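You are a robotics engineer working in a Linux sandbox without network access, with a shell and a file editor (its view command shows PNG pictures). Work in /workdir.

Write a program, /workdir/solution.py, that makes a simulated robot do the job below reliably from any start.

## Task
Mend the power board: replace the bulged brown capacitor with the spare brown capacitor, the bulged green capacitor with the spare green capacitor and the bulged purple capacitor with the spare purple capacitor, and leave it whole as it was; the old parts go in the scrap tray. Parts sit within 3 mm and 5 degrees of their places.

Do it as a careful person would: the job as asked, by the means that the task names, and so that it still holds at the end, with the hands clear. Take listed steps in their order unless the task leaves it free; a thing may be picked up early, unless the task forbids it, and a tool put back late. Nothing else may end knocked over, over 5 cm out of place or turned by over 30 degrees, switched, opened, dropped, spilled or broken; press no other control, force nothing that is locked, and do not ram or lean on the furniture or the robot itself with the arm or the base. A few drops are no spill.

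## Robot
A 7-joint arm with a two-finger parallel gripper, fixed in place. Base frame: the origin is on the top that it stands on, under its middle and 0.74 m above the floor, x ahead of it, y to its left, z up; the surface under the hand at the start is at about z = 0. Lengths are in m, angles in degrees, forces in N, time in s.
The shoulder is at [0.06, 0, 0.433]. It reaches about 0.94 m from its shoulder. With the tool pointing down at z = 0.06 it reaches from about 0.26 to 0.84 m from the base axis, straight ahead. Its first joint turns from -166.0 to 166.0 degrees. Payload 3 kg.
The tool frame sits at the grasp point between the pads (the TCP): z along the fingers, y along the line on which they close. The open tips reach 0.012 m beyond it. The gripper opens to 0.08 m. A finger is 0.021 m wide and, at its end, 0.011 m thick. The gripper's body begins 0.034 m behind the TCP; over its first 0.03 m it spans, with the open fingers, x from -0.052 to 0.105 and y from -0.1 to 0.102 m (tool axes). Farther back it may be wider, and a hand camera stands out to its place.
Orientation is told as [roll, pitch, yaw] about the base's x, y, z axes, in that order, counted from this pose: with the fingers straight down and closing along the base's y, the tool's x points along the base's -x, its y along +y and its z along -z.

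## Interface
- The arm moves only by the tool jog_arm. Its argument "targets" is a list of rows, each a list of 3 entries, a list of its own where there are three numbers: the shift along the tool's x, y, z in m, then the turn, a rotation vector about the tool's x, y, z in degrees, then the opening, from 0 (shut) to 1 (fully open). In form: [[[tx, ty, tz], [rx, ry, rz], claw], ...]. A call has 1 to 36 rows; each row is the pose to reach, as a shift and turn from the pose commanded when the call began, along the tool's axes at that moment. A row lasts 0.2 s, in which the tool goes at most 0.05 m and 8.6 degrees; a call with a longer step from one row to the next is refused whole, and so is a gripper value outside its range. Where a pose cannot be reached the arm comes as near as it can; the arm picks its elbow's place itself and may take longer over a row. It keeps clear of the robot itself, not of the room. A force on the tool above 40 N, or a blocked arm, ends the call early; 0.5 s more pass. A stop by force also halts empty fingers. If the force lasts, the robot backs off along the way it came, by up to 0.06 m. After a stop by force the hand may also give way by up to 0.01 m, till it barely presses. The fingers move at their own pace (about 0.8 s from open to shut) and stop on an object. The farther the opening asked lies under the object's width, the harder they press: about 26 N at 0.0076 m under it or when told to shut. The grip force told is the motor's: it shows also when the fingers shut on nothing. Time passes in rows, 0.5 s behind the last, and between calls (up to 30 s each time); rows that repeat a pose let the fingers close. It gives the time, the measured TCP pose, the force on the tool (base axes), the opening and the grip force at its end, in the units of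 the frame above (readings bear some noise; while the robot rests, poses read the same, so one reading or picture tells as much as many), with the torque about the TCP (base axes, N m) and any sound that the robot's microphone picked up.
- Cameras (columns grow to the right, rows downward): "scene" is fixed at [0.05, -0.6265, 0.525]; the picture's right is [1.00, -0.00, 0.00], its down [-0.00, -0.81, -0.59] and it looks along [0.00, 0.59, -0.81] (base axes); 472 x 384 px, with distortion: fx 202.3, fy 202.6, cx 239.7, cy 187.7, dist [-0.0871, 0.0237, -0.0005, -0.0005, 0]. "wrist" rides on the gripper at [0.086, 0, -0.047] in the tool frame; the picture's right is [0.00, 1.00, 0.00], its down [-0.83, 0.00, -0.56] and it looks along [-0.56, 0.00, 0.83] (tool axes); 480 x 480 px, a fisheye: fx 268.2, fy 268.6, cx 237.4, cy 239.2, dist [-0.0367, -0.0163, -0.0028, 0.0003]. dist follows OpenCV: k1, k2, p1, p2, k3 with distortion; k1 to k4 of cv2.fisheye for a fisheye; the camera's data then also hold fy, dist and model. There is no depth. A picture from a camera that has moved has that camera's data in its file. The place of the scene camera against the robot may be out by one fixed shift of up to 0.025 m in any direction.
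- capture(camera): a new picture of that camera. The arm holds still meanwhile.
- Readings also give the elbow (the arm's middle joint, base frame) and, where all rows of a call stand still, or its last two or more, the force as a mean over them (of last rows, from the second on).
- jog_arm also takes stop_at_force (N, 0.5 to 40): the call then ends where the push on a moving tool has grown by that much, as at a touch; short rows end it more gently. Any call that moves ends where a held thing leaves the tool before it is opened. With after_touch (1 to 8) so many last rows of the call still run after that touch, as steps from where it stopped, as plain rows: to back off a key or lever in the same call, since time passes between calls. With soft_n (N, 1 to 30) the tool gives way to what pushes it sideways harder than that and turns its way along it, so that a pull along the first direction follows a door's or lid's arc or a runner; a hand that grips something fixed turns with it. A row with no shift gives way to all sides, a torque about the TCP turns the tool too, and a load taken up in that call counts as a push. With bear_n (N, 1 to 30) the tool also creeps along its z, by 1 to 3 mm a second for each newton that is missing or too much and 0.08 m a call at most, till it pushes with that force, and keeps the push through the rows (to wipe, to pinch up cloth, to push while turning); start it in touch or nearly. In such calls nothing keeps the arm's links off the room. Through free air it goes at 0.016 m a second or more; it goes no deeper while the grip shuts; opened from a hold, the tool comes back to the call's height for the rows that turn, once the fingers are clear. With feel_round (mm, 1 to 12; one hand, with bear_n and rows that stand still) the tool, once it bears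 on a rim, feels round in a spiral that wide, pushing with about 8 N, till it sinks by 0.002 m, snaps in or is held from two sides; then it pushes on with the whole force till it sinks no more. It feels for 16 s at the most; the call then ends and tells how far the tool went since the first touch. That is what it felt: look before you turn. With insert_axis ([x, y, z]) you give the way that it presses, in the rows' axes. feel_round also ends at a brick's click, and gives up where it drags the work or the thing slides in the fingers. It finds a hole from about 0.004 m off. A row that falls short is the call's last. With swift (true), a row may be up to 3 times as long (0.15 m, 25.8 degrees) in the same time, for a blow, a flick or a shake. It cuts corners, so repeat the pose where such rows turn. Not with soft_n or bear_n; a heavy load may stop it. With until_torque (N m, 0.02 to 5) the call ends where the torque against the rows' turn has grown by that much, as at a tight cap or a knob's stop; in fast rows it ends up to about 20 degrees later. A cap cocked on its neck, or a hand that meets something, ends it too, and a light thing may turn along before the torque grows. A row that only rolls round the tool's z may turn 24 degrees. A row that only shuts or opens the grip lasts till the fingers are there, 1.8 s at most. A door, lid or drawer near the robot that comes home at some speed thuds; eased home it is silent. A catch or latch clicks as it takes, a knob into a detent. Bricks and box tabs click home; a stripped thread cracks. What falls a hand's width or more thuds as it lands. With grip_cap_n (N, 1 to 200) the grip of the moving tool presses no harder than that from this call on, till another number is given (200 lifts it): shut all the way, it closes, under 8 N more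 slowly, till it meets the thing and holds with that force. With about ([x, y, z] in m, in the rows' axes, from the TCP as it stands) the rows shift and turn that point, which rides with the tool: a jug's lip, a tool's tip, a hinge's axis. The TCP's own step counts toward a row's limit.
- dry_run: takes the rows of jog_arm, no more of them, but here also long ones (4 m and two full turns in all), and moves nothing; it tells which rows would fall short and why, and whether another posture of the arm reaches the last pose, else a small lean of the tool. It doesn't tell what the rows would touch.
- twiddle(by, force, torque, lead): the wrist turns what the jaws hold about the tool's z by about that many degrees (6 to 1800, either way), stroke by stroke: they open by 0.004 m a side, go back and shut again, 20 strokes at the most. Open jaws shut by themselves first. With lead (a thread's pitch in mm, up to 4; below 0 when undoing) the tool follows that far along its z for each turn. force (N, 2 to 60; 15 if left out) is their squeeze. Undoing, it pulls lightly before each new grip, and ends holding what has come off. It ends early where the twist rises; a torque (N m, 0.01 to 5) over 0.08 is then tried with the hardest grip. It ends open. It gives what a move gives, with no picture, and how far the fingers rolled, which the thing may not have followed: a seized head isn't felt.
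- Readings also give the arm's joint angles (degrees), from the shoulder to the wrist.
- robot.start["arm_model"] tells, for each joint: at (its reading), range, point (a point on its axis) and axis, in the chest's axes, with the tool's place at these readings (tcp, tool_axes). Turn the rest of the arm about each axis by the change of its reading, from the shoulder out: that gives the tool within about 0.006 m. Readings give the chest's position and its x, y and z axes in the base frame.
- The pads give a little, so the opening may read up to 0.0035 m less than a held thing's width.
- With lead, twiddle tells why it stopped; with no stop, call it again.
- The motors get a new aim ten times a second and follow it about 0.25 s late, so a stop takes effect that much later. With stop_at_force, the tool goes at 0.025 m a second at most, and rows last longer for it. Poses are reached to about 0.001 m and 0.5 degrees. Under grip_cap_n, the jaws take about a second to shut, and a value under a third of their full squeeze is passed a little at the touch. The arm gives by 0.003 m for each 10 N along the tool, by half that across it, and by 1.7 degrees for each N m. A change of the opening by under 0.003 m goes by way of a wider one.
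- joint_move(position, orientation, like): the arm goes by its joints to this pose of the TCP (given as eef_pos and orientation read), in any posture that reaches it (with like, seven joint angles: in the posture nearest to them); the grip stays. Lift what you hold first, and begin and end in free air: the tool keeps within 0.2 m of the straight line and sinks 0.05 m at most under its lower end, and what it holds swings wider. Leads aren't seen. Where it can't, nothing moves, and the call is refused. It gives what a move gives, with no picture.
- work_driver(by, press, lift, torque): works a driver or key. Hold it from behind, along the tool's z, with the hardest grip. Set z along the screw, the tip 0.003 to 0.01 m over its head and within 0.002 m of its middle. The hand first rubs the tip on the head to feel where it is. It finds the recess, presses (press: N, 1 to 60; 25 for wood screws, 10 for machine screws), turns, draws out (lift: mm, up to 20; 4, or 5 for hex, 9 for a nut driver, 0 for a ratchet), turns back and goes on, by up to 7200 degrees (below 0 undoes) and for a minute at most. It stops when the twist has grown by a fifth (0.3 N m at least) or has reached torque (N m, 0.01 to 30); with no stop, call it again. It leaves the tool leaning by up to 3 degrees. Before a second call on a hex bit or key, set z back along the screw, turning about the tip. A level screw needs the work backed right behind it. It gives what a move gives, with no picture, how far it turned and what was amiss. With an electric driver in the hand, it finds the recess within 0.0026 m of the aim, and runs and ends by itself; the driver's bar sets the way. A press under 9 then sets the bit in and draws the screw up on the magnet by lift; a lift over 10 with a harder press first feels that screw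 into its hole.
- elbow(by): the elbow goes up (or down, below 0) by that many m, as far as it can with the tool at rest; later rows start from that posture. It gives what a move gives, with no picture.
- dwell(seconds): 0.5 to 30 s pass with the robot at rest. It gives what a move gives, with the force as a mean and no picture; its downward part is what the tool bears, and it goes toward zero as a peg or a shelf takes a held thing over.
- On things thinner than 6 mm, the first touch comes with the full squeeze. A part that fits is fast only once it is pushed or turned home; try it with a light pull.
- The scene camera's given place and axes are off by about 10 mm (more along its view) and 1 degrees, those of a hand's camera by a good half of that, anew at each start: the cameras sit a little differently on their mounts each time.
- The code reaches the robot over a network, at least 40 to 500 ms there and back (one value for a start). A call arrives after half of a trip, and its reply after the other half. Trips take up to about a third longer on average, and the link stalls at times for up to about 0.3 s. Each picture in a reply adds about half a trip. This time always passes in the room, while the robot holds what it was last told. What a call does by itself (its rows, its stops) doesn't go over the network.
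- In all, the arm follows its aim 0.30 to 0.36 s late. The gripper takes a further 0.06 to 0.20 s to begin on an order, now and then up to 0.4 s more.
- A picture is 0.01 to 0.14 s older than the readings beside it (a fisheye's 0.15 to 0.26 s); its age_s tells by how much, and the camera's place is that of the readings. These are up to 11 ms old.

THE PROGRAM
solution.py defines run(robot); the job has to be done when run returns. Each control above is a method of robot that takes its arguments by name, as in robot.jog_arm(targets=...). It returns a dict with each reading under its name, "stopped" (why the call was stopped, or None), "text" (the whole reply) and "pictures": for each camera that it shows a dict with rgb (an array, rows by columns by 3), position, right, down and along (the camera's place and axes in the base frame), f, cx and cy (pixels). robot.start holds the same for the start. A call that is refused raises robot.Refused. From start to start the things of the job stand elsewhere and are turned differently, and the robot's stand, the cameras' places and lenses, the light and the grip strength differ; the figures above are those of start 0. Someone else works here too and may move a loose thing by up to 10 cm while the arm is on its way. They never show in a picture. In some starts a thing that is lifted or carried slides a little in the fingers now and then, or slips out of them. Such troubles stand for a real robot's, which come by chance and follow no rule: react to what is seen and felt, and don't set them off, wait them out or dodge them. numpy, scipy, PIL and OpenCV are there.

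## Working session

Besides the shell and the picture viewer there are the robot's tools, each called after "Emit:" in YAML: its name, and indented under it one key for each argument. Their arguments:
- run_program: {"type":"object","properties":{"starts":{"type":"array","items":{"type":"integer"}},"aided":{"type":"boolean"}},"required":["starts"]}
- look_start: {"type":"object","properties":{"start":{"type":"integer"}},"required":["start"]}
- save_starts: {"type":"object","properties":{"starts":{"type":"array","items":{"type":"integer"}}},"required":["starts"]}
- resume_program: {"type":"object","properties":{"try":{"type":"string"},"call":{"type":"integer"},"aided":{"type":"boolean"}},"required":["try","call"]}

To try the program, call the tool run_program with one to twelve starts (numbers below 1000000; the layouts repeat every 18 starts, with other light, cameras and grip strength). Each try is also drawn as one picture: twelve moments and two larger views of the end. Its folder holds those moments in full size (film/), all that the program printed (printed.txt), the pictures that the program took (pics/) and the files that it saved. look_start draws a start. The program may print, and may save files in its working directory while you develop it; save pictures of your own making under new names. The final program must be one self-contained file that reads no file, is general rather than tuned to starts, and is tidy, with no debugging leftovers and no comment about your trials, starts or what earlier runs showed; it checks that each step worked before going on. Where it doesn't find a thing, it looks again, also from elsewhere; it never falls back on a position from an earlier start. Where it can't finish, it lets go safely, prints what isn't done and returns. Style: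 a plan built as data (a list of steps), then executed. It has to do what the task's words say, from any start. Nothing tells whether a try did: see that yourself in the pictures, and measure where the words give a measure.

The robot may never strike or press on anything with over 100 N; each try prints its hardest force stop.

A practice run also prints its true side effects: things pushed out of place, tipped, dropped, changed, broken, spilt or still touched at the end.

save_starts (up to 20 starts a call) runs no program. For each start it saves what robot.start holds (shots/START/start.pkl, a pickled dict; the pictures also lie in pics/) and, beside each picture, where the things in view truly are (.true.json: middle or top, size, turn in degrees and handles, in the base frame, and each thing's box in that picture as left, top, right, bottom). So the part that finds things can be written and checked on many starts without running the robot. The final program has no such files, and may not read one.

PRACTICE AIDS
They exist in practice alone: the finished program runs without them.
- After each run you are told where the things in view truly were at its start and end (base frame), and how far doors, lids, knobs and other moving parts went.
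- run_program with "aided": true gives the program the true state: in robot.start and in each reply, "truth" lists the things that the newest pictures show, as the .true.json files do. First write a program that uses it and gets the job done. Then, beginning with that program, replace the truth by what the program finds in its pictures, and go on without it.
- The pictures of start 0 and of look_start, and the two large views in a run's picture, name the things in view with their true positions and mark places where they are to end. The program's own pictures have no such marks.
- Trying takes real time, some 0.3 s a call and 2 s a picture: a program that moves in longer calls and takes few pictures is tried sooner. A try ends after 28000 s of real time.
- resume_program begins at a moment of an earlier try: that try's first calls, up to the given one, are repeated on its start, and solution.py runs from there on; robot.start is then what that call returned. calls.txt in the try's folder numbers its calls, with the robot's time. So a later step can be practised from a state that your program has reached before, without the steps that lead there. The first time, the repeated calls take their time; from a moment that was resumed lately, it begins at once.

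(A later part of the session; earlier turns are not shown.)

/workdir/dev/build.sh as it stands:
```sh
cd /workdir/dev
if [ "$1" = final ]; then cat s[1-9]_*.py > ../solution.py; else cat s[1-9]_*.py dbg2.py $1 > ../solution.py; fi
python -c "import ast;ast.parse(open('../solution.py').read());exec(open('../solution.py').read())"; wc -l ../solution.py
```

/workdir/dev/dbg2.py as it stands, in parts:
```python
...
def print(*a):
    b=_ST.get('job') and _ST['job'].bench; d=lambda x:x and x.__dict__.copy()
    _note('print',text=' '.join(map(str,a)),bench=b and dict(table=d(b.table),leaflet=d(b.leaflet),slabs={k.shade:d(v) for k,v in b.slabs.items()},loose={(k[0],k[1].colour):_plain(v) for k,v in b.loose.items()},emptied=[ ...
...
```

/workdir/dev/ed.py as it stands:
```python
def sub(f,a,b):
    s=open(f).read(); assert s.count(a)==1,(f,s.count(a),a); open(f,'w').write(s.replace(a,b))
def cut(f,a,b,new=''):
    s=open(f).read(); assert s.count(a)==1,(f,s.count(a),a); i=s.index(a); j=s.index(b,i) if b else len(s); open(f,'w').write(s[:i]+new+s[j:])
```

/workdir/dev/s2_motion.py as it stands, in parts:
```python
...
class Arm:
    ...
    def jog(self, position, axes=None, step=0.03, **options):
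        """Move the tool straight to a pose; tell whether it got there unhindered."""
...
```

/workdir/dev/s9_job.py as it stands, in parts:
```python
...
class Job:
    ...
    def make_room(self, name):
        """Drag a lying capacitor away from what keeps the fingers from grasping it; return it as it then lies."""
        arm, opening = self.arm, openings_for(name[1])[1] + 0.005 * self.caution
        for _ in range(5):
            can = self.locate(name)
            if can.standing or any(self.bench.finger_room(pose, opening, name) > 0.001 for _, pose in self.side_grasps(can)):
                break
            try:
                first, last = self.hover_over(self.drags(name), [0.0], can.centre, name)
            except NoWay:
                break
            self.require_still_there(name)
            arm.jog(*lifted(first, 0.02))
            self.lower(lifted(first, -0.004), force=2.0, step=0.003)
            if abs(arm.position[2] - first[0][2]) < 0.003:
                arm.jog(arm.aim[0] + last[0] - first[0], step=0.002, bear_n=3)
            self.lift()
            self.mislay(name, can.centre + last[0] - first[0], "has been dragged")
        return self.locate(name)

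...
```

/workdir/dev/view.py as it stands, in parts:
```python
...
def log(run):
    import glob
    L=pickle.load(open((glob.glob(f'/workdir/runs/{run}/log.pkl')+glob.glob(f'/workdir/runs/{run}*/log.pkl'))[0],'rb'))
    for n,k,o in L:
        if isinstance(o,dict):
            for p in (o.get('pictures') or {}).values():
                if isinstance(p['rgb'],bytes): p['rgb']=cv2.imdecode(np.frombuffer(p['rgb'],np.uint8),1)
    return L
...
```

```bash
cd /workdir/dev; cat s1_base.py s2_motion.py
```

```text
"""Mend the power board: swap its three bulged capacitors for the spares.

Lengths are in metres, angles in degrees, forces in newtons.  A pose is a pair
(position, axes) in the base frame, with the axes as the columns of a matrix.
"""
from dataclasses import dataclass, replace
from functools import lru_cache
from itertools import islice

import cv2
import numpy as np
from scipy import ndimage
from scipy.optimize import least_squares, minimize
from scipy.spatial.transform import Rotation


class Setback(Exception):
    """A step did not work out."""


class NoWay(Setback):
    """The arm cannot get to a pose."""


class Lost(Setback):
    """A thing was not found anywhere."""


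# --------------------------------------------------------------------------- geometry

UP = np.array([0.0, 0.0, 1.0])
TOOL_DOWN = np.diag([-1.0, 1.0, -1.0])


def turn(axis, angle):
    return Rotation.from_euler(axis, angle, degrees=True).as_matrix()


def turn_vector(matrix):
    return Rotation.from_matrix(matrix).as_rotvec(degrees=True)


def turn_by(vector):
    return Rotation.from_rotvec(vector, degrees=True).as_matrix()


def level(heading):
    """The level unit vector with this heading."""
    return np.array([np.cos(np.radians(heading)), np.sin(np.radians(heading)), 0.0])


def heading_of(vector):
    return float(np.degrees(np.arctan2(vector[1], vector[0])))


def wrap(angle, period=360.0):
    return (angle + period / 2) % period - period / 2


def at_height(point, z):
    return np.array([point[0], point[1], z])


def apart(one, other):
    """The distance in plan."""
    return np.linalg.norm(one[..., :2] - other[..., :2], axis=-1)


def hand_axes(heading, tilt=0.0):
    """Tool axes with the camera towards `heading` and the fingers tilted from straight down towards it."""
    return turn("z", heading + 180) @ turn("y", tilt) @ TOOL_DOWN


def axes_from_angles(angles):
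    return turn("xyz", angles) @ TOOL_DOWN


def angles_from_axes(axes):
    m = axes @ TOOL_DOWN
    yaw = np.arctan2(m[1, 0], m[0, 0])
    rest = turn("z", -np.degrees(yaw)) @ m
    return np.degrees([np.arctan2(-rest[1, 2], rest[1, 1]), np.arctan2(-rest[2, 0], rest[0, 0]), yaw])


def between(start, end, step, turn_step=7.0):
    """Poses on the straight way from one pose (left out) to another."""
    shift, twist = end[0] - start[0], turn_vector(start[1].T @ end[1])
    count = max(1, int(np.ceil(max(np.linalg.norm(shift) / step, np.linalg.norm(twist) / turn_step))))
    return [(start[0] + shift * k / count, start[1] @ turn_by(twist * k / count)) for k in range(1, count + 1)]


def lattice(*ranges):
    return np.stack(np.meshgrid(*ranges, indexing="ij"), -1)


@dataclass
class Block:
    """An upright box, or with `rounding` equal to its half sizes an upright cylinder."""
    centre: np.ndarray
    heading: float
    half: tuple
    top: float
    bottom: float = -1.0
    rounding: float = 0.0

    def local(self, points):
        return (points[..., :2] - self.centre[:2]) @ turn("z", self.heading)[:2, :2]

    def world(self, points):
        return points @ turn("z", self.heading).T + at_height(self.centre, self.top)

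    def distance_in_plan(self, points):
        out = np.abs(self.local(points)) - self.half + self.rounding
        return np.linalg.norm(np.maximum(out, 0), axis=-1) + np.minimum(out.max(-1), 0) - self.rounding

    def distance(self, points):
        plan = self.distance_in_plan(points)
        rise = np.maximum(points[..., 2] - self.top, self.bottom - points[..., 2])
        return np.hypot(np.maximum(plan, 0), np.maximum(rise, 0)) + np.minimum(np.maximum(plan, rise), 0)


# --------------------------------------------------------------------------- the arm

FULL_OPENING = 0.08
FINGER_TIP = 0.012
FINGER_HALF_WIDTH = 0.0105
FINGER_PROFILE = ((FINGER_TIP, 0.011), (0.002, 0.012), (-0.0035, 0.022), (-0.012, 0.022), (-0.024, 0.027))
ROBOT_STAND = [
    Block(np.array([0.0, 0.05]), 0.0, (0.152, 0.177), 0.101),
    Block(np.array([0.02, 0.0]), 0.0, (0.115, 0.095), 0.24, rounding=0.07),
    Block(np.array([0.06, 0.0]), 0.0, (0.075, 0.075), 0.5, rounding=0.075),
]


def spheres(xs, ys, zs, radius):
    centres = lattice(xs, ys, zs).reshape(-1, 3)
    return np.column_stack([centres, np.full(len(centres), radius)])


HAND = np.vstack([
    spheres([-0.012, 0.012], np.linspace(-0.092, 0.092, 15), [-0.044], 0.012),
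    spheres([0.0], np.linspace(-0.074, 0.074, 7), [-0.072], 0.034),
    spheres([-0.037], [-0.015, 0.015], [-0.077, -0.1], 0.02),
    spheres([0.094], [0.0], [-0.057], 0.023),
    spheres([0.07], [0.0], [-0.082], 0.016),
    spheres([0.045], [0.0], [-0.1], 0.02),
    spheres([0.0], [0.0], [-0.125], 0.06),
    spheres([0.0], [0.0], [-0.18, -0.24], 0.07),
])


@lru_cache
def fingers(opening, count=3):
    """Points on the two fingers, in the tool frame."""
    across = np.linspace(-FINGER_HALF_WIDTH, FINGER_HALF_WIDTH, count)
    return np.vstack([spheres(across, side * (opening / 2 + np.linspace(0, thickness, count)), [z], 0.0)
                      for z, thickness in FINGER_PROFILE for side in (-1, 1)])


class Kinematics:
    """The arm's geometry; every method works on many postures at once."""

    def __init__(self, start):
        model, chest, origin = start["arm_model"], np.array(start["chest axes"]).T, np.array(start["chest position"])
        self.reference = np.array(model["at"])
        self.low, self.high = np.array(model["range"]).T
        self.points = np.array(model["point"]) @ chest.T + origin
        self.axes = np.array(model["axis"]) @ chest.T
        self.axes /= np.linalg.norm(self.axes, axis=1, keepdims=True)
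        self.tcp = chest @ model["tcp"] + origin
        self.tool = Rotation.from_matrix(chest @ np.array(model["tool_axes"]).T).as_matrix()

    def forward(self, postures):
        """TCP, tool axes, joint points and joint axes."""
        rotation, shift = np.tile(np.eye(3), (len(postures), 1, 1)), np.zeros((len(postures), 3))
        points, axes = [], []
        for point, axis, angle in zip(self.points, self.axes, (postures - self.reference).T):
            points.append(rotation @ point + shift)
            axes.append(rotation @ axis)
            rotation = rotation @ turn_by(angle[:, None] * axis)
            shift = points[-1] - rotation @ point
        return rotation @ self.tcp + shift, rotation @ self.tool, np.stack(points, 1), np.stack(axes, 1)

    def pose(self, posture):
        tcp, tool = self.forward(posture[None])[:2]
        return tcp[0], tool[0]

    def solve(self, postures, pose, rounds, centring=0.0):
        """Bring the postures to the pose by least joint motion; also tell which of them got there."""
        for done in range(rounds + 1):
            tcp, tool, points, axes = self.forward(postures)
            error = np.hstack([pose[0] - tcp, 0.2 * np.radians(turn_vector(pose[1] @ tool.transpose(0, 2, 1)))])
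            if done == rounds:
                return postures, np.linalg.norm(error, axis=1) < 5e-4
            rates = np.concatenate([np.cross(axes, tcp[:, None] - points), 0.2 * axes], 2)
            inverse = rates @ np.linalg.inv(rates.transpose(0, 2, 1) @ rates + 2e-5 * np.eye(6))
            push = np.maximum(self.low + 20 - postures, 0) - np.maximum(postures - self.high + 20, 0)
            push = np.radians(push) * (centring if done < rounds - 4 else 0.0)
            error -= np.einsum("njk,nj->nk", rates, push)
            change = np.degrees(np.einsum("njk,nk->nj", inverse, error) + push)
            change *= 25 / np.maximum(np.abs(change).max(1, keepdims=True), 25)
            postures = np.clip(postures + change, self.low, self.high)

    def postures_for(self, pose, present):
        """A spread of postures that reach the pose."""
        bearing = heading_of(pose[0] - self.points[0])
        seeds = [[bearing - swivel, 25, swivel, 130, forearm, 25, hand]
                 for swivel in (-30, 0, 30) for forearm in range(-150, 151, 50) for hand in (-160, -80, 0, 80)]
        postures, reached = self.solve(np.vstack([present, seeds]), pose, 24, centring=0.3)
        postures = postures[reached & (np.abs(postures[:, 2]) < 100)]
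        return postures[np.unique(np.round(postures / 12), axis=0, return_index=True)[1]]

    def strain(self, postures):
        """How awkward each posture is: joints near their ends, the elbow low or to the side."""
        room = np.minimum(postures - self.low, self.high - postures)
        elbow = self.forward(postures)[2][:, 3]
        swivel = np.abs(postures[:, 2]) / 60 + np.maximum(0.55 - elbow[:, 2], 0) * 10
        return (np.maximum(1 - room / 20, 0) ** 2).sum(1) * 3 + swivel + np.where(room.min(1) < 2.5, np.inf, 0)

    def body(self, postures, carried):
        """Sphere centres and radii of the hand, of the tool-frame spheres `carried`, and of wrist and forearm."""
        tcp, tool, points, _ = self.forward(postures)
        riding = np.vstack([HAND, carried])
        share = np.linspace(0, 1, 5)[:, None]
        forearm = points[:, None, 4] * (1 - share) + points[:, None, 3] * share
        centres = np.concatenate([tcp[:, None] + riding[:, :3] @ tool.transpose(0, 2, 1), forearm], 1)
        return centres, np.concatenate([riding[:, 3], [0.09, 0.09, 0.075, 0.075, 0.09]])


class Arm:
    """Moves the robot.  `bench.distance(points)` tells how far points are from what stands about."""

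    def __init__(self, robot, bench):
        self.robot, self.bench = robot, bench
        self.kinematics = Kinematics(robot.start)
        self.random = np.random.default_rng(0)
        self.load = np.zeros((0, 4))  # spheres (tool frame) that cover what is held
        self.blocked = []             # postures in which the arm met something
        self.read(robot.start)
        self.jaws = min(self.opening, FULL_OPENING)

    def read(self, reply, aim=None):
        """Take in a reply.  Rows count from the aim; after a stop that is where the tool is."""
        self.position, self.axes = np.array(reply["eef_pos"]), axes_from_angles(reply["orientation"])
        self.posture, self.opening = np.array(reply["joint angles"]), reply["opening"]
        self.force = np.array(reply.get("mean force", reply["contact_force"]))
        self.stopped, self.heard = bool(reply["stopped"]), str(reply.get("heard") or "")
        self.aim = self.pose if aim is None or self.stopped or np.linalg.norm(aim[0] - self.position) > 0.004 else aim

    @property
    def pose(self):
        return self.position, self.axes

    # ---- planning

    def gaps(self, postures, opening=None):
        """Least distance to anything for each posture: of hand and arm, and of the fingers with their load."""
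        carried = np.vstack([fingers(self.opening if opening is None else opening), self.load])
        centres, radii = self.kinematics.body(postures, carried)
        gap = self.bench.distance(centres) - radii
        for block in ROBOT_STAND:
            gap[:, :-3] = np.minimum(gap[:, :-3], block.distance(centres[:, :-3]) - radii[:-3])
        for posture in self.blocked:
            gap[:, 0] = np.minimum(gap[:, 0], (np.abs(postures - posture)[:, :4].max(1) - 4) / 500)
        front = np.zeros(len(radii), bool)
        front[len(HAND):len(HAND) + len(carried)] = True
        return gap[:, ~front].min(1), gap[:, front].min(1)

    def options(self, way, opening=None, margin=0.004):
        """Postures, with their costs and best first, from which the tool can be jogged along a list of poses."""
        starts = self.kinematics.postures_for(way[0], self.posture)
        if not len(starts):
            return []
        postures, worst = starts, self.kinematics.strain(starts)
        body, front = self.gaps(starts, opening)
        worst[front < 0.006] = np.inf
        for start, end in zip(way, way[1:]):
            for pose in between(start, end, 0.015):
                postures, reached = self.kinematics.solve(postures, pose, 3)
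                worst = np.maximum(worst, np.where(reached, self.kinematics.strain(postures), np.inf))
                body = np.minimum(body, self.gaps(postures, opening)[0])
        cost = worst + np.abs(starts - self.posture).max(1) / 150 + np.maximum(1 - body / 0.025, 0) * 2
        cost[body < margin] = np.inf
        return [(cost[k], starts[k]) for k in np.argsort(cost) if np.isfinite(cost[k])]

    def route_gap(self, route):
        """The least clearance along straight joint motions, with less asked close to the two ends."""
        postures = np.vstack([np.linspace(a, b, int(np.abs(b - a).max() / 3) + 2) for a, b in zip(route, route[1:])])
        gap = np.minimum(*self.gaps(postures))
        from_start, from_end = (np.abs(postures - end).max(1) for end in (route[0], route[-1]))
        wanted = np.minimum(0.02, np.minimum(0.7 * gap[0] + from_start * 3e-4, 0.7 * gap[-1] + from_end * 3e-4))
        return (gap - wanted + 1e-3).min()

    def raised(self, posture, rise):
        position, axes = self.kinematics.pose(posture)
        outward = level(heading_of(position)) * rise * self.random.uniform(0, 0.6)
        return self.kinematics.solve(posture[None], (position + rise * UP + outward, axes), 8)[0][0]

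    def route_to(self, goal, direct):
        routes = [[self.posture, goal]] if direct else []
        for rise in np.linspace(0.03, 0.3, 12):
            first, last = self.raised(self.posture, rise), self.raised(goal, rise)
            middle = self.raised((first + last) / 2 + self.random.normal(0, rise * 40, 7), rise / 2)
            routes += [[self.posture, self.raised((self.posture + goal) / 2, rise), goal],
                       [self.posture, first, last, goal], [self.posture, first, middle, last, goal]]
        if len(self.load):
            routes.sort(key=self.overhang)
        return next((route for route in routes if self.route_gap(route) > 0), None)

    def overhang(self, route):
        """How far a route takes the load out over the floor."""
        postures = np.vstack([np.linspace(a, b, 12) for a, b in zip(route, route[1:])])
        return max(self.bench.table.distance_in_plan(self.kinematics.forward(postures)[0]).max(), 0.0)

    # ---- moving

    def swing(self, posture, pose=None, splits=2):
        """One straight joint motion, in halves if the robot refuses it whole; tell whether it was made."""
        aim = pose or self.kinematics.pose(posture)
        try:
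            self.read(self.robot.joint_move(position=aim[0].tolist(), orientation=angles_from_axes(aim[1]).tolist(),
                                            like=posture.tolist()), aim)
        except self.robot.Refused:
            return (splits > 0 and self.swing((self.posture + posture) / 2, None, splits - 1)
                    and (self.stopped or self.swing(posture, aim, splits - 1)))
        return True

    def travel(self, goal, pose):
        """Go through free air to the posture that holds the pose; tell whether the arm got there."""
        for attempt in range(3):
            route = self.route_to(goal, direct=attempt == 0)
            if route is None:
                return False
            stops = [stop for a, b in zip(route, route[1:])
                     for stop in np.linspace(a, b, int(np.abs(b - a).max() / 70) + 2)[1:]]
            for stop in stops:
                before, last = self.posture, stop is stops[-1]
                if not self.swing(stop, pose if last else None):
                    break
                if self.stopped:
                    self.blocked.append(self.posture)
                    self.swing(before)
                    raise Setback("the arm was stopped on its way")
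                if last:
                    return True
                if np.abs(self.posture - stop).max() > 10:
                    break
        return False

    def rows(self, poses):
        origin, frame = self.aim
        return [[(frame.T @ (position - origin)).tolist(), turn_vector(frame.T @ axes).tolist(),
                 self.jaws / FULL_OPENING] for position, axes in poses]

    def shortfall(self, poses):
        """Why the tool would not get along these poses; empty if it would."""
        return str(self.robot.dry_run(targets=self.rows(poses)).get("would fall short") or "")

    def can_hold(self, pose):
        """Whether some posture holds the tool at the pose, clear of the robot itself."""
        shortfall = self.shortfall([pose])
        return not shortfall or "another posture" in shortfall

    def reach(self, ways, opening=None, margin=0.004):
        """Go to the start of the best of several (penalty, list of poses); return that one's index."""
        ranked = sorted((cost + penalty, index, rank, posture) for index, (penalty, way) in enumerate(ways)
                        for rank, (cost, posture) in enumerate(self.options(way, opening, margin)[:3]))
        held = lru_cache(lambda index: self.can_hold(ways[index][1][-1]))
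        for _, index, _, posture in islice((entry for entry in ranked if held(entry[1])), 8):
            way = ways[index][1]
            if self.travel(posture, way[0]) and (len(way) == 1 or not self.shortfall(way[1:])):
                return index
        raise NoWay("the arm finds no clear way there")

    def jog(self, position, axes=None, step=0.03, **options):
        """Move the tool straight to a pose; tell whether it got there unhindered."""
        goal = (np.asarray(position, float), self.aim[1] if axes is None else axes)
        while True:
            poses = between(self.aim, goal, step)
            self.read(self.robot.jog_arm(targets=self.rows(poses[:36]), **options), poses[:36][-1])
            if self.stopped or len(poses) <= 36:
                return not self.stopped and np.linalg.norm(self.position - goal[0]) < 0.005

    def set_jaws(self, opening, **options):
        self.jaws = min(opening, FULL_OPENING)
        self.read(self.robot.jog_arm(targets=self.rows([self.aim]), **options), self.aim)

    def bear_down(self, force, **options):
        """Push along the tool with this force."""
        self.read(self.robot.jog_arm(targets=self.rows([self.aim] * 3), bear_n=force, **options))

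    def rest(self):
        self.read(self.robot.dwell(seconds=0.5), self.aim)
```

```bash
cd /workdir/dev; cat data.py tr.py dbg2.py moved.py
```

```text
import glob,pickle,os
exec(''.join(open(f'/workdir/dev/{f}').read() for f in sorted(os.listdir('/workdir/dev')) if f[0]=='s' and f[1].isdigit() and f.endswith('.py')))
from view import sheet,log
np.set_printoptions(precision=3,suppress=True,linewidth=170)
def pose_of(o): return np.array(o['eef_pos']),axes_from_angles(o['orientation'])
class D:
    def __init__(s,n=None,run=None):
        L=log(run or (f'018_start{n}' if n<2 else f'019_start{n}' if n<10 else f'020_start{n}')+'/'); s.L=L; st=s.start=L[0][2]
        s.cam=Camera(st['pictures']['wrist'],pose_of(st)); s.scam=Camera(st['pictures']['scene']); s.scene=Picture(st['pictures']['scene']['rgb'],s.scam)
        s.P={}; s.all=[]; last=st
        for i,(c,k,o) in enumerate(L):
            if c=='T': s.T=o; s.th=k['th']
            elif c=='capture' and 'wrist' in o['pictures']:
                p=Picture(o['pictures']['wrist']['rgb'],s.cam,pose_of(last),last['opening']); p.i=i; p.truth={t['name']:t for t in o.get('truth') or []}; p.raw=o['pictures']['wrist']['rgb']; s.P.setdefault(k.get('name'),[]).append(p); s.all.append(p)
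            elif isinstance(o,dict) and 'eef_pos' in o: last=o
def u8(x): return np.clip(x,0,255).astype(np.uint8)
def calibrated(n):
    import pickle
    f=f'/workdir/v/cal{n}.pkl'; d=D(n); S=d.P['survey'][:3]
    if os.path.exists(f): d.cam.offset,d.cam.axes,B=pickle.load(open(f,'rb')); B={k:Block(**v) for k,v in B.items()}
    else:
        b=fit_rim(d.P['board']+S[:2],BOARD,find_slab(S,BOARD),(16,8,3,3),True)[0]; t=fit_rim(S,MAT,find_table(S),(8,3),sides=((1,-1),),count=120)[0]
        B=dict(board=b,table=t,foam=find_slab(S,FOAM),tray=find_slab(S,TRAY),leaflet=find_leaflet(S,t))
        pickle.dump((d.cam.offset,d.cam.axes,{k:v.__dict__ for k,v in B.items()}),open(f,'wb'))
    d.B=B; return d
def bench_of(d):
    b=Bench(); B=d.B; b.table=B['table']; b.leaflet=B['leaflet']; bd=B['board']
    b.slabs={BOARD:replace(bd,heading=bd.heading+180*(abs(wrap(bd.heading-d.T['dead power board']['yaw']))>90)),FOAM:B['foam'],TRAY:B['tray']}; b.ceiling=None
    for k in KINDS:
        t=d.T[f'spare {k.colour} capacitor']; ax=UP if t['tilt']<45 else level(t['yaw']+90); b.loose[k]=Can(k,np.array(t['centre'])+ax*0.003,ax)
    return b
class Fake:
    def __init__(s,d): s.start=d.start
def shots(run):
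    """pictures of a job run by log index"""
    L=log(run); st=L[0][2]; P={}
    for i,(n,k,o) in enumerate(L):
        if n=='capture' and 'pose' in k:
            cam=Camera(st['pictures']['wrist']); cam.offset,cam.axes,cam.gain=k['offset'],k['axes'],k['gain']
            P[i]=(o,cam,k)
    class G:
        ids=list(P); log=L
        def __getitem__(s,i):
            o,cam,k=P[i]; p=Picture(o['pictures']['wrist']['rgb'],cam,k['pose'],k['opening']); p.truth={t['name']:t for t in o.get('truth') or []}; p.i=i; p.opening=k['opening']; return p
    return G()
def bench_at(L,i):
    """the bench as logged at the last print up to log index i"""
    KK=dict(brown=BROWN,green=GREEN,purple=PURPLE); d=[k['bench'] for n,k,o in L[:i+1] if n=='note' and k.get('bench')][-1]
    b=Bench(); b.ceiling=None; b.table=Block(**d['table']); b.leaflet=Block(**d['leaflet']); b.slabs={s:Block(**d['slabs'][s.shade]) for s in (BOARD,FOAM,TRAY)}
    b.loose={(r,KK[c]):Can(KK[c],v['centre'],v['axis'],v['stripe']) for (r,c),v in d['loose'].items()}; b.emptied={(KK[c],i) for c,i in d['emptied']}
    return b
"""trace RUN [from] [to] : compact listing of a run's log"""
import sys,numpy as np
from view import log
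np.set_printoptions(precision=1,suppress=True,linewidth=200)
def f(x):
    if isinstance(x,dict):
        if 'top' in x and 'roll' in x: return f"grip({x['top']*1000} l{x['lean']:.1f} r{x['roll']:.1f})"
        if 'axis' in x: return f"can({x['kind']} {x['centre']*1000} {'U' if abs(x['axis'][2])>.85 else round(np.degrees(np.arctan2(x['axis'][1],x['axis'][0])))})"
        if 'half' in x: return f"block({x['centre']*1000} {x['heading']:.1f})"
    if isinstance(x,np.ndarray): return str(x*1000 if x.shape==(3,) else x.shape)
    if isinstance(x,(list,tuple)): return '('+' '.join(map(f,x))+')'
    if isinstance(x,(float,np.floating)): return f'{x:.3g}'
    return str(x)
def trace(run,a=0,b=10**9,moves=True):
    L=log(run)
    for i,(n,k,o) in enumerate(L):
        if not a<=i<=b: continue
        if n=='note':
            if k['tag']=='print': print(i,'>>>',k['text'])
            elif k['tag']=='enter': print(i,'==',k['name'],f(k['args'])[:80])
            elif k['name'] not in('right_way_round',): print(i,'   ',k['name'],f(k['value']))
        elif isinstance(o,str): print(i,n,o[:150])
        elif n=='capture': 
            if moves: print(i,'  capture')
        elif n=='dry_run':
            if o.get('would fall short'): print(i,'  dry:',o['text'][:150])
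        elif n!='start' and n!='dwell' and (moves or o['stopped'] and 'as was asked' not in o['stopped'] or o.get('heard')):
            print(i,f"  c{k['call']} t{o['t']:.0f}",n[:5],{a:b for a,b in k.items() if a in('stop_at_force','bear_n','feel_round')} or '',np.array(o['eef_pos'])*1000,np.round(o['orientation']).astype(int),'F',np.array(o['contact_force']),f"op{o['opening']*1000:.1f}",o.get('heard') or '',(o['stopped'] or '')[:70])
if __name__=='__main__':
    A=[x for x in sys.argv[1:] if x!='-q']; trace(A[0],*map(int,A[1:]),moves='-q' not in sys.argv) if len(A)>1 else trace(A[0],moves='-q' not in sys.argv)
import pickle as _pk, traceback as _tb, builtins as _bi
_LOG=[]; _ST={}
def _note(tag,**k): _LOG.append(('note',dict(tag=tag,**k),None))
def print(*a):
    b=_ST.get('job') and _ST['job'].bench; d=lambda x:x and x.__dict__.copy()
    _note('print',text=' '.join(map(str,a)),bench=b and dict(table=d(b.table),leaflet=d(b.leaflet),slabs={k.shade:d(v) for k,v in b.slabs.items()},loose={(k[0],k[1].colour):_plain(v) for k,v in b.loose.items()},emptied=[(k.colour,i) for k,i in b.emptied]))
_ji=Job.__init__
def _jinit(s,r): _ST['job']=s; _ji(s,r)
Job.__init__=_jinit
class Rec:
    def __init__(s, r): s.r=r; s.start=r.start; s.Refused=r.Refused; _LOG.append(('start',{},r.start)); s.n=0
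    def __getattr__(s, n):
        def f(**k):
            try: o=getattr(s.r,n)(**k); s.n+=1
            except s.r.Refused as e:
                _LOG.append((n,dict(k,call=s.n),'REFUSED '+str(e))); raise
            _LOG.append((n,dict(k,call=s.n),_packed(o))); return o
        return f
def _plain(x):
    if isinstance(x,Kind): return x.colour
    if isinstance(x,Slab): return x.shade
    if isinstance(x,Picture): return ('picture',getattr(x,'index',None))
    if isinstance(x,(Can,Grip,Block)): return {k:_plain(v) for k,v in x.__dict__.items()}
    if isinstance(x,(list,tuple)): return [_plain(v) for v in x[:8]]
    if isinstance(x,(int,float,str,np.ndarray,np.generic,type(None))): return x
    return type(x).__name__
def _wrap(f,name,enter=False):
    def g(*a,**k):
        if enter: _note('enter',name=name,args=_plain(a[1:]))
        r=f(*a,**k)
        if not enter: _note('result',name=name,args=_plain(a),value=_plain(r))
        return r
    return g
for _n in 'fit_can locate_grip find_roll lid_at find_holes right_way_round find_slab stripe_of'.split(): globals()[_n]=_wrap(globals()[_n],_n)
for _n in [m for m in 'pick_up lever_out lay_at_edge take_by_top stand_in_foam plug push_in put_down recover drags'.split() if hasattr(Job,m)]: setattr(Job,_n,_wrap(getattr(Job,_n),_n,True))
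for _n in 'inspect survey find_again find_stripe'.split(): setattr(Eyes,_n,_wrap(getattr(Eyes,_n),_n,True))
for _s in PLAN: _s[1][:]=[_wrap(f,f.__name__,True) for f in _s[1]]
_pic=Eyes.picture
def _picture(self):
    p=_pic(self); p.index=len(_LOG)-1; _LOG[-1][1].update(offset=self.camera.offset,axes=self.camera.axes,pose=p.carrier,opening=self.arm.opening,gain=self.camera.gain); return p
Eyes.picture=_picture
def _packed(o):
    if not isinstance(o,dict) or not o.get('pictures'): return o
    return dict(o,pictures={c:dict(p,rgb=cv2.imencode('.png',np.asarray(p['rgb'],np.uint8))[1].tobytes()) for c,p in o['pictures'].items()})
_run=run
def run(robot):
    import time; t0=time.process_time()
    try: _run(Rec(robot))
    except Exception: print('CRASH',_tb.format_exc())
    finally:
        import resource; _pk.dump(_LOG,open('log.pkl','wb')); T=[k['text'] for n,k,o in _LOG if n=='note' and k['tag']=='print']
        _bi.print(sum(t.startswith('Done') for t in T),'of',len(PLAN),'cpu',round(time.process_time()-t0),'MB',resource.getrusage(0).ru_maxrss//1000,[t for t in T if not t.startswith('Done')])
"""moved.py RUN... : when things other than capacitors changed place"""
import sys,numpy as np
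from view import log
for run in sys.argv[1:]:
    L=log(run); last={}
    for i,(n,k,o) in enumerate(L):
        if isinstance(o,dict):
            for t in o.get('truth') or []:
                if 'centre' not in t or 'capacitor' in t['name']: continue
                c=np.array(t['centre']); p=last.get(t['name'])
                if p is not None and (np.abs(c-p[1]).max()>0.0035 or abs((t.get('yaw',0) or 0)-(p[2] or 0))%360>2.5): print(run,t['name'],'between',p[0],i,p[1],p[2],'->',c,t.get('yaw'))
                last[t['name']]=(i,c,t.get('yaw'))
```

```bash
cd /workdir/dev; cat > t.py <<'E'
from data import *
for run,a,b in (('040_start10',160,262),('040_start13',170,230)):
    L=log(run)
    for i in range(a,b):
        n,k,o=L[i]
        if isinstance(o,dict) and n=='jog_arm' and (k.get('bear_n') or k.get('stop_at_force')): print(i,o['text'][:900],'\n')
        if n=='capture':
            for t in o.get('truth') or []:
                if 'spare purple' in t['name'] or (i in (223,237,197,199) and 'capac' not in t['name']): print(i,t['name'],t.get('centre'),t.get('yaw'),t.get('tilt'),t.get('size'))
E
python t.py; python tr.py 040_start13 170 230 | cut -c1-200; cat x4.py
```

```text
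161 spare purple capacitor [0.585, -0.041, 0.007] 76.0 90 [0.013, 0.013, 0.027]
165 spare purple capacitor [0.585, -0.041, 0.007] 76.0 90 [0.013, 0.013, 0.027]
175 spare purple capacitor [0.585, -0.041, 0.007] 76.0 90 [0.013, 0.013, 0.027]
178 t: 167.9
eef_pos: [0.5928, -0.0438, 0.0247]
orientation: [0.0, -0.1, 74.8]
contact_force: [1.0, -0.2, -0.1]
torque: [-0.01, -0.01, 0.03]
opening: 0.0001
grip_force: 22.0
joint angles: [-7.1, 46.6, 1.6, 121.4, -5.1, 12.0, -75.9]
elbow: [0.3432, -0.0336, 0.5912]
joints allow a turn about the tool's z of: [240.0, -170.0]
chest position: [0.0001, -0.0001, 0.4329]
chest axes: [[1.0, 0.0, 0.0], [0.0, 1.0, 0.0], [0.0, 0.0, 1.0]]
stopped in row 9: the force on the tool changed by as much as was asked; the commanded pose now lies on the row's line, as far along as the tool got 

179 t: 170.2
eef_pos: [0.5891, -0.0588, 0.0249]
orientation: [0.0, -0.2, 74.8]
contact_force: [-1.1, -0.7, 2.2]
torque: [0.03, 0.04, 0.01]
opening: 0.0001
grip_force: 22.1
joint angles: [-9.0, 46.5, 1.8, 121.9, -5.5, 11.7, -77.2]
elbow: [0.3446, -0.0415, 0.5892]
joints allow a turn about the tool's z of: [240.0, -170.0]
chest position: [0.0001, -0.0001, 0.4329]
chest axes: [[1.0, 0.0, 0.0001], [0.0, 1.0, 0.0], [-0.0001, 0.0, 1.0]] 

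185 spare purple capacitor [0.583, -0.049, 0.006] -104.0 90 [0.013, 0.013, 0.027]
189 spare purple capacitor [0.583, -0.049, 0.006] -104.0 90 [0.013, 0.013, 0.027]
199 dead power board [0.321, 0.029, 0.031] 22.0 0 [0.224, 0.164, 0.062]
199 spare purple capacitor [0.583, -0.049, 0.006] -104.0 90 [0.013, 0.013, 0.027]
199 scrap None 168.0 None [0.144, 0.104]
199 spares tray [0.554, -0.101, 0.007] -2.0 0 [0.14, 0.07, 0.013]
199 scrap tray [0.598, 0.024, 0.014] 168.0 0 [0.15, 0.11, 0.028]
199 dust blower [0.735, 0.213, 0.059] 180.0 0 [0.022, 0.022, 0.118]
199 swab tube [0.805, 0.213, 0.047] 0.0 0 [0.026, 0.026, 0.094]
199 repair leaflet [0.482, 0.296, 0.133] -7.0 0 [0.42, 0.193, 0.265]
199 dusting brush [0.73, 0.283, 0.065] 180.0 0 [0.024, 0.024, 0.13]
199 yellow screen cloth [0.949, -0.049, 0.019] None None None
199 screen spray [0.8, 0.283, 0.062] 0.0 0 [0.034, 0.034, 0.124]
202 t: 192.3
eef_pos: [0.5929, -0.0487, 0.0249]
orientation: [0.1, 0.2, 75.1]
contact_force: [0.6, -0.8, -0.1]
torque: [0.04, -0.01, -0.01]
opening: 0.0001
grip_force: 22.3
joint angles: [-6.6, 46.6, 0.9, 121.3, -4.1, 12.3, -77.1]
elbow: [0.3438, -0.0308, 0.5915]
joints allow a turn about the tool's z of: [240.0, -170.0]
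chest position: [0.0001, -0.0001, 0.4329]
chest axes: [[1.0, 0.0, 0.0], [0.0, 1.0, 0.0], [0.0, 0.0, 1.0]]
stopped in row 9: the force on the tool changed by as much as was asked; the commanded pose now lies on the row's line, as far along as the tool got 

203 t: 198.4
eef_pos: [0.5409, -0.0515, 0.0249]
orientation: [0.0, 0.2, 75.0]
contact_force: [1.5, -1.2, 3.3]
torque: [0.03, -0.06, -0.02]
opening: 0.0001
grip_force: 23.3
joint angles: [-7.4, 43.3, 0.4, 131.2, -5.0, 5.5, -77.1]
elbow: [0.3344, -0.0359, 0.6053]
joints allow a turn about the tool's z of: [250.0, -180.0]
chest position: [0.0001, -0.0001, 0.4329]
chest axes: [[1.0, 0.0, 0.0001], [0.0, 1.0, 0.0], [-0.0001, 0.0, 1.0]] 

209 spare purple capacitor [0.546, -0.047, 0.006] -104.0 90 [0.013, 0.013, 0.027]
213 spare purple capacitor [0.546, -0.047, 0.006] -104.0 90 [0.013, 0.013, 0.027]
223 dead power board [0.321, 0.029, 0.031] 22.0 0 [0.224, 0.164, 0.062]
223 spare purple capacitor [0.546, -0.047, 0.006] -104.0 90 [0.013, 0.013, 0.027]
223 scrap None 168.0 None [0.144, 0.104]
223 spares tray [0.554, -0.101, 0.007] -2.0 0 [0.14, 0.07, 0.013]
223 scrap tray [0.598, 0.024, 0.014] 168.0 0 [0.15, 0.11, 0.028]
223 dust blower [0.735, 0.213, 0.059] 180.0 0 [0.022, 0.022, 0.118]
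223 repair leaflet [0.482, 0.296, 0.133] -7.0 0 [0.42, 0.193, 0.265]
223 swab tube [0.805, 0.213, 0.047] 0.0 0 [0.026, 0.026, 0.094]
223 dusting brush [0.73, 0.283, 0.065] 180.0 0 [0.024, 0.024, 0.13]
223 yellow screen cloth [0.949, -0.049, 0.019] None None None
223 screen spray [0.8, 0.283, 0.062] 0.0 0 [0.034, 0.034, 0.124]
226 t: 219.8
eef_pos: [0.5509, -0.0422, 0.0247]
orientation: [0.1, -0.1, 74.9]
contact_force: [-0.4, 0.5, 1.3]
torque: [-0.01, -0.01, 0.01]
opening: 0.0001
grip_force: 22.8
joint angles: [-8.1, 43.9, 1.6, 129.4, -8.7, 6.9, -73.3]
elbow: [0.3358, -0.0391, 0.6051]
joints allow a turn about the tool's z of: [250.0, -180.0]
chest position: [0.0001, -0.0001, 0.4329]
chest axes: [[1.0, 0.0, 0.0], [0.0, 1.0, 0.0], [0.0, 0.0, 1.0]]
stopped in row 8: the force on the tool changed by as much as was asked; the commanded pose now lies on the row's line, as far along as the tool got 

227 t: 225.9
eef_pos: [0.5012, -0.0454, 0.0248]
orientation: [0.0, -0.1, 74.9]
contact_force: [-4.0, -1.3, 18.0]
torque: [-0.15, -0.48, -0.03]
opening: 0.0022
grip_force: 0.1
joint angles: [-8.1, 41.5, 0.3, 138.1, -9.8, 0.4, -73.0]
elbow: [0.3294, -0.0372, 0.614]
joints allow a turn about the tool's z of: [250.0, -180.0]
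chest position: [0.0001, -0.0001, 0.4329]
chest axes: [[1.0, 0.0, 0.0], [0.0, 1.0, 0.0], [0.0, 0.0, 1.0]]
stops so far: 1, the hardest at 40 N
stopped in row 27: the force on the tool passed its limit at 40 N (the readings are from after the stop); the commanded pose is now the measured one 

233 spare purple capacitor [0.509, -0.046, 0.006] -104.0 90 [0.013, 0.013, 0.027]
237 dead power board [0.321, 0.029, 0.031] 22.0 0 [0.224, 0.164, 0.062]
237 spare purple capacitor [0.509, -0.046, 0.006] -104.0 90 [0.013, 0.013, 0.027]
237 scrap None 168.0 None [0.144, 0.104]
237 spares tray [0.554, -0.101, 0.007] -2.0 0 [0.14, 0.07, 0.013]
237 scrap tray [0.598, 0.024, 0.014] 168.0 0 [0.15, 0.11, 0.028]
237 repair leaflet [0.482, 0.296, 0.133] -7.0 0 [0.42, 0.193, 0.265]
237 dust blower [0.735, 0.213, 0.059] 180.0 0 [0.022, 0.022, 0.118]
237 swab tube [0.805, 0.213, 0.047] 0.0 0 [0.026, 0.026, 0.094]
237 dusting brush [0.73, 0.283, 0.065] 180.0 0 [0.024, 0.024, 0.13]
237 orange plug [0.216, 0.228, 0.009] 0.0 90 [0.014, 0.009, 0.024]
237 screen spray [0.8, 0.283, 0.062] 0.0 0 [0.034, 0.034, 0.124]
246 spare purple capacitor [0.509, -0.046, 0.006] -104.0 90 [0.013, 0.013, 0.027]
249 t: 246.5
eef_pos: [0.508, -0.0393, 0.0248]
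orientation: [0.1, 0.0, -89.9]
contact_force: [-0.3, 0.7, 0.6]
torque: [0.02, 0.01, 0.01]
opening: 0.0
grip_force: 0.2
joint angles: [2.7, 42.1, -2.0, 135.6, 30.6, 2.5, 60.6]
elbow: [0.3325, 0.0117, 0.6111]
joints allow a turn about the tool's z of: [90.0, -350.0]
chest position: [0.0001, -0.0001, 0.4329]
chest axes: [[1.0, 0.0, 0.0], [0.0, 1.0, 0.0], [0.0, 0.0, 1.0]]
stops so far: 1, the hardest at 40 N
stopped in row 8: the force on the tool changed by as much as was asked; the commanded pose now lies on the row's line, as far along as the tool got 

250 t: 252.9
eef_pos: [0.4526, -0.0503, 0.0222]
orientation: [0.1, 0.0, -89.9]
contact_force: [-0.2, -0.2, 0.5]
torque: [-0.01, -0.02, -0.01]
opening: 0.0
grip_force: 0.1
joint angles: [-5.7, 40.9, 4.6, 144.1, 31.3, -5.8, 56.5]
elbow: [0.3268, -0.0226, 0.6169]
joints allow a turn about the tool's z of: [100.0, -350.0]
chest position: [0.0001, -0.0001, 0.4329]
chest axes: [[1.0, 0.0, 0.0], [0.0, 1.0, 0.0], [0.0, 0.0, 1.0]]
stops so far: 1, the hardest at 40 N 

256 spare purple capacitor [0.48, -0.048, 0.007] -110.0 90 [0.013, 0.013, 0.027]
260 spare purple capacitor [0.48, -0.048, 0.007] -110.0 90 [0.013, 0.013, 0.027]
172 spare purple capacitor [0.457, 0.366, 0.006] -31.0 90 [0.013, 0.013, 0.027]
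175 t: 186.3
eef_pos: [0.4637, 0.3652, 0.0248]
orientation: [0.1, 0.1, 135.0]
contact_force: [-0.2, -1.0, 0.3]
torque: [0.05, -0.02, -0.03]
opening: 0.0
grip_force: 24.5
joint angles: [39.8, 47.3, 1.6, 119.4, -5.4, 13.5, -88.8]
elbow: [0.2796, 0.1839, 0.5846]
joints allow a turn about the tool's z of: [250.0, -160.0]
chest position: [0.0, -0.0001, 0.4331]
chest axes: [[1.0, 0.0, 0.0], [0.0, 1.0, 0.0], [0.0, 0.0, 1.0]]
stopped in row 8: the force on the tool changed by as much as was asked; the commanded pose now lies on the row's line, as far along as the tool got 

176 t: 192.5
eef_pos: [0.4458, 0.3185, 0.0259]
orientation: [-0.2, 0.0, 134.9]
contact_force: [1.4, 1.7, 3.6]
torque: [0.08, -0.05, -0.04]
opening: 0.0
grip_force: 25.1
joint angles: [37.1, 44.2, 1.3, 128.2, -6.9, 7.6, -90.1]
elbow: [0.2818, 0.1707, 0.6013]
joints allow a turn about the tool's z of: [260.0, -160.0]
chest position: [0.0, -0.0001, 0.4331]
chest axes: [[1.0, 0.0, 0.0001], [0.0, 1.0, 0.0], [-0.0001, 0.0, 1.0]] 

182 spare purple capacitor [0.442, 0.331, 0.007] -31.0 90 [0.013, 0.013, 0.027]
186 spare purple capacitor [0.442, 0.331, 0.007] -31.0 90 [0.013, 0.013, 0.027]
196 spare purple capacitor [0.442, 0.331, 0.007] -31.0 90 [0.013, 0.013, 0.027]
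199 t: 218.6
eef_pos: [0.4451, 0.3255, 0.0245]
orientation: [0.0, -0.1, -150.0]
contact_force: [0.1, 0.3, 0.5]
torque: [0.04, 0.02, -0.02]
opening: 0.0
grip_force: 25.2
joint angles: [38.9, 44.6, 0.7, 127.3, -3.5, 8.3, -167.2]
elbow: [0.2787, 0.178, 0.6]
joints allow a turn about the tool's z of: [340.0, -80.0]
chest position: [0.0, -0.0001, 0.4331]
chest axes: [[1.0, 0.0, 0.0], [0.0, 1.0, 0.0], [0.0, 0.0, 1.0]]
stopped in row 9: the force on the tool changed by as much as was asked; the commanded pose now lies on the row's line, as far along as the tool got 

200 t: 221.5
eef_pos: [0.4336, 0.3132, 0.025]
orientation: [0.0, -0.2, -149.9]
contact_force: [-0.7, 0.2, -0.2]
torque: [-0.01, 0.04, 0.0]
opening: 0.0033
grip_force: 0.1
joint angles: [38.5, 43.5, 0.7, 130.4, -4.1, 6.3, -167.0]
elbow: [0.2747, 0.174, 0.6049]
joints allow a turn about the tool's z of: [340.0, -90.0]
chest position: [0.0, -0.0001, 0.4331]
chest axes: [[1.0, 0.0, 0.0], [0.0, 1.0, 0.0], [0.0, 0.0, 1.0]]
stops so far: 1, the hardest at 40 N
stopped in row 11: the force on the tool passed its limit at 40 N (the readings are from after the stop); the commanded pose is now the measured one 

208 spare purple capacitor [0.435, 0.321, 0.006] -31.0 90 [0.013, 0.013, 0.027]
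212 spare purple capacitor [0.435, 0.321, 0.006] -31.0 90 [0.013, 0.013, 0.027]
220 spare purple capacitor [0.435, 0.321, 0.006] -31.0 90 [0.013, 0.013, 0.027]
223 t: 247.3
eef_pos: [0.4343, 0.3195, 0.0178]
orientation: [13.8, 0.0, 58.6]
contact_force: [0.0, -0.9, 1.7]
torque: [0.06, 0.04, 0.0]
opening: 0.0179
grip_force: 0.4
joint angles: [35.2, 45.3, 5.0, 124.2, 32.1, 17.9, -51.0]
elbow: [0.2871, 0.1698, 0.5973]
joints allow a turn about the tool's z of: [190.0, -220.0]
chest position: [0.0, -0.0001, 0.4331]
chest axes: [[1.0, 0.0, 0.0], [0.0, 1.0, 0.0], [0.0, 0.0, 1.0]]
stops so far: 1, the hardest at 40 N 

172   capture
173     fit_can (can(purple [458.4 368.5   6.4] 61) 0.902)
174   c134 t184 jog_a  [463.6 365.4  45.7] [  0   0 135] F [ 0.4 -0.2  0.3] op0.0  
175   c135 t186 jog_a {'stop_at_force': 2.0} [463.7 365.2  24.8] [  0   0 135] F [-0.2 -1.   0.3] op0.0  stopped in row 8: the force on the tool changed by as much as was aske
176   c136 t192 jog_a {'bear_n': 3} [445.8 318.5  25.9] [  0   0 135] F [1.4 1.7 3.6] op0.0  
177   c137 t194 jog_a  [444.7 317.4  68.8] [  0   0 135] F [-0.1  0.4  0.2] op0.0  
178 == inspect ((spare purple) [439.5 321.1   6.4])
180   c139 t197 joint  [407.5 349.1  91.3] [  0  34 135] F [-0.4  0.2  0.5] op0.0  
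182   capture
184   c143 t202 joint  [439.5 341.3  79.7] [ 0  5 90] F [0.4 0.2 1. ] op0.0  
186   capture
187     fit_can (can(purple [443.3 333.8   6.7] 58) 0.871)
189 == drags ((spare purple))
190   c146 t205 jog_a  [439.3 341.3  79.6] [ 0  5 90] F [ 0.   0.  -0.6] op0.0  
192   c148 t210 joint  [441.5 334.7  74.8] [  2   1 150] F [-1.1  0.  -0.8] op0.0  
193   c149 t212 joint  [445.1 325.4  70.3] [   0    0 -150] F [-0.2  0.1  0.2] op0.0  
196   capture
197     fit_can (can(purple [442.3 332.2   6.7] 58) 0.629)
198   c153 t216 jog_a  [445.  325.4  45.1] [   0    0 -150] F [-0.1  0.6 -0.2] op0.0  
199   c154 t219 jog_a {'stop_at_force': 2.0} [445.1 325.5  24.5] [   0    0 -150] F [0.1 0.3 0.5] op0.0  stopped in row 9: the force on the tool changed by as much as was aske
200   c155 t222 jog_a {'bear_n': 3} [433.6 313.2  25. ] [   0    0 -150] F [-0.7  0.2 -0.2] op3.3  stopped in row 11: the force on the tool passed its limit at 40 N (the
201   c156 t223 jog_a  [433.4 312.5  68.6] [   0    0 -150] F [-0.4  0.2 -0.2] op0.1  
202 == inspect ((spare purple) [410.3 295.5   6.7])
204   c158 t226 joint  [393.  324.7  68.5] [  10    0 -174] F [ 0.7  0.4 -1.2] op0.1  
205   c159 t228 joint  [374.  322.3  74.5] [ 15  15 163] F [ 0.2 -0.7 -0.6] op0.1  
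206   c160 t231 joint  [378.2 323.2  90.6] [  0  34 135] F [-0.6 -0.7 -0.4] op0.1  
208   capture
210   c164 t235 joint  [432.3 330.7  80.6] [ 0  5 90] F [-0.3 -0.5 -0.1] op0.1  
212   capture
213     fit_can (can(purple [436.6 323.3   7.6] 59) 0.827)
215   c167 t239 jog_a  [432.2 330.8  80.6] [ 0  5 90] F [-0.2 -0.3 -0.1] op18.2  
217   c169 t242 joint  [434.6 319.3  62.2] [14  0 58] F [-0.3  0.3  0.2] op18.2  
220   capture
221     fit_can (can(purple [436.3 322.4   7.6] 59) 0.817)
222   c173 t245 jog_a  [434.1 319.   47.8] [14  0 58] F [ 0.  -0.8 -0.7] op18.2  
223   c174 t247 jog_a {'stop_at_force': 4.0} [434.3 319.5  17.8] [14  0 59] F [ 0.  -0.9  1.7] op17.9  
224   c175 t249 jog_a  [434.5 319.4  18. ] [14  0 59] F [-0.5  0.9  3.1] op11.9  
225   c176 t251 jog_a  [434.1 318.5  62.4] [14  0 59] F [ 0.1 -0.4 -0.4] op11.9  
226 == lay_at_edge ()
228   c178 t255 joint  [445.5 143.2  53.1] [13 -1  6] F [ 0.5 -0.5  0.1] op11.9  
229   c179 t257 joint  [324.7  -0.3  61.5] [  0   0 -45] F [ 0.  -0.1 -0.8] op11.9  
def _corner(job,kind,slab,sgn,skew):
    """dev: put a spare flush against a slab's side"""
    arm,bench,name=job.arm,job.bench,(SPARE,kind)
    job.pick_up(name); b=bench.slabs[slab]; extra={TRAY:0,FOAM:0.005,BOARD:0.012}[slab]
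    out=level(b.heading+90); out=out*np.sign(out@level(bench.inward))*sgn; wall=at_height(b.centre,0)+out*(b.half[1]+extra)
    c=wall+out*(kind.radius+0.028)+kind.radius*UP
    ways=[(0.0,down_to((c-ax@job.across.centre,ax))) for ax in (hand_axes(b.heading+skew),hand_axes(b.heading+180+skew))]
    pose=ways[arm.reach(ways)][1][-1]; job.lower(pose); job.let_go(0.003); job.lift(); arm.set_jaws(0.0)
    p=at_height(c+out*(kind.radius+0.018),0.0155); ax=hand_axes(heading_of(out)+180*(level(heading_of(out))@arm.axes[:,0]<0))
    arm.reach([(0.0,down_to((p,hand_axes(heading_of(out)+h)))) for h in (0,180)]); job.lower((p,arm.axes)); job.lower((p-out*0.0345,arm.axes),force=2.0,step=0.001); arm.jog(p); job.lift()
    job.mislay(name,c,'')
def _setup(job):
    x=job.bench.slabs[BOARD].centre[1]
    a=(TRAY,-1,0) if abs(x-0.029)<0.003 else (TRAY,-1,-15) if abs(x-0.073)<0.01 else (TRAY,-1,25)
    _corner(job,PURPLE,*a)
PLAN[5:]=[('dev',[_setup],()),*stages_for(PURPLE)]
```

```bash
cd /workdir/dev; python - <<'E'
from ed import *
sub('s9_job.py',"arm.jog(arm.aim[0] + last[0] - first[0], step=0.002, bear_n=3)","arm.jog(arm.aim[0] + last[0] - first[0], step=0.002, bear_n=3, stop_at_force=10.0)")
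E
sh build.sh
```

```text
1990 ../solution.py
```

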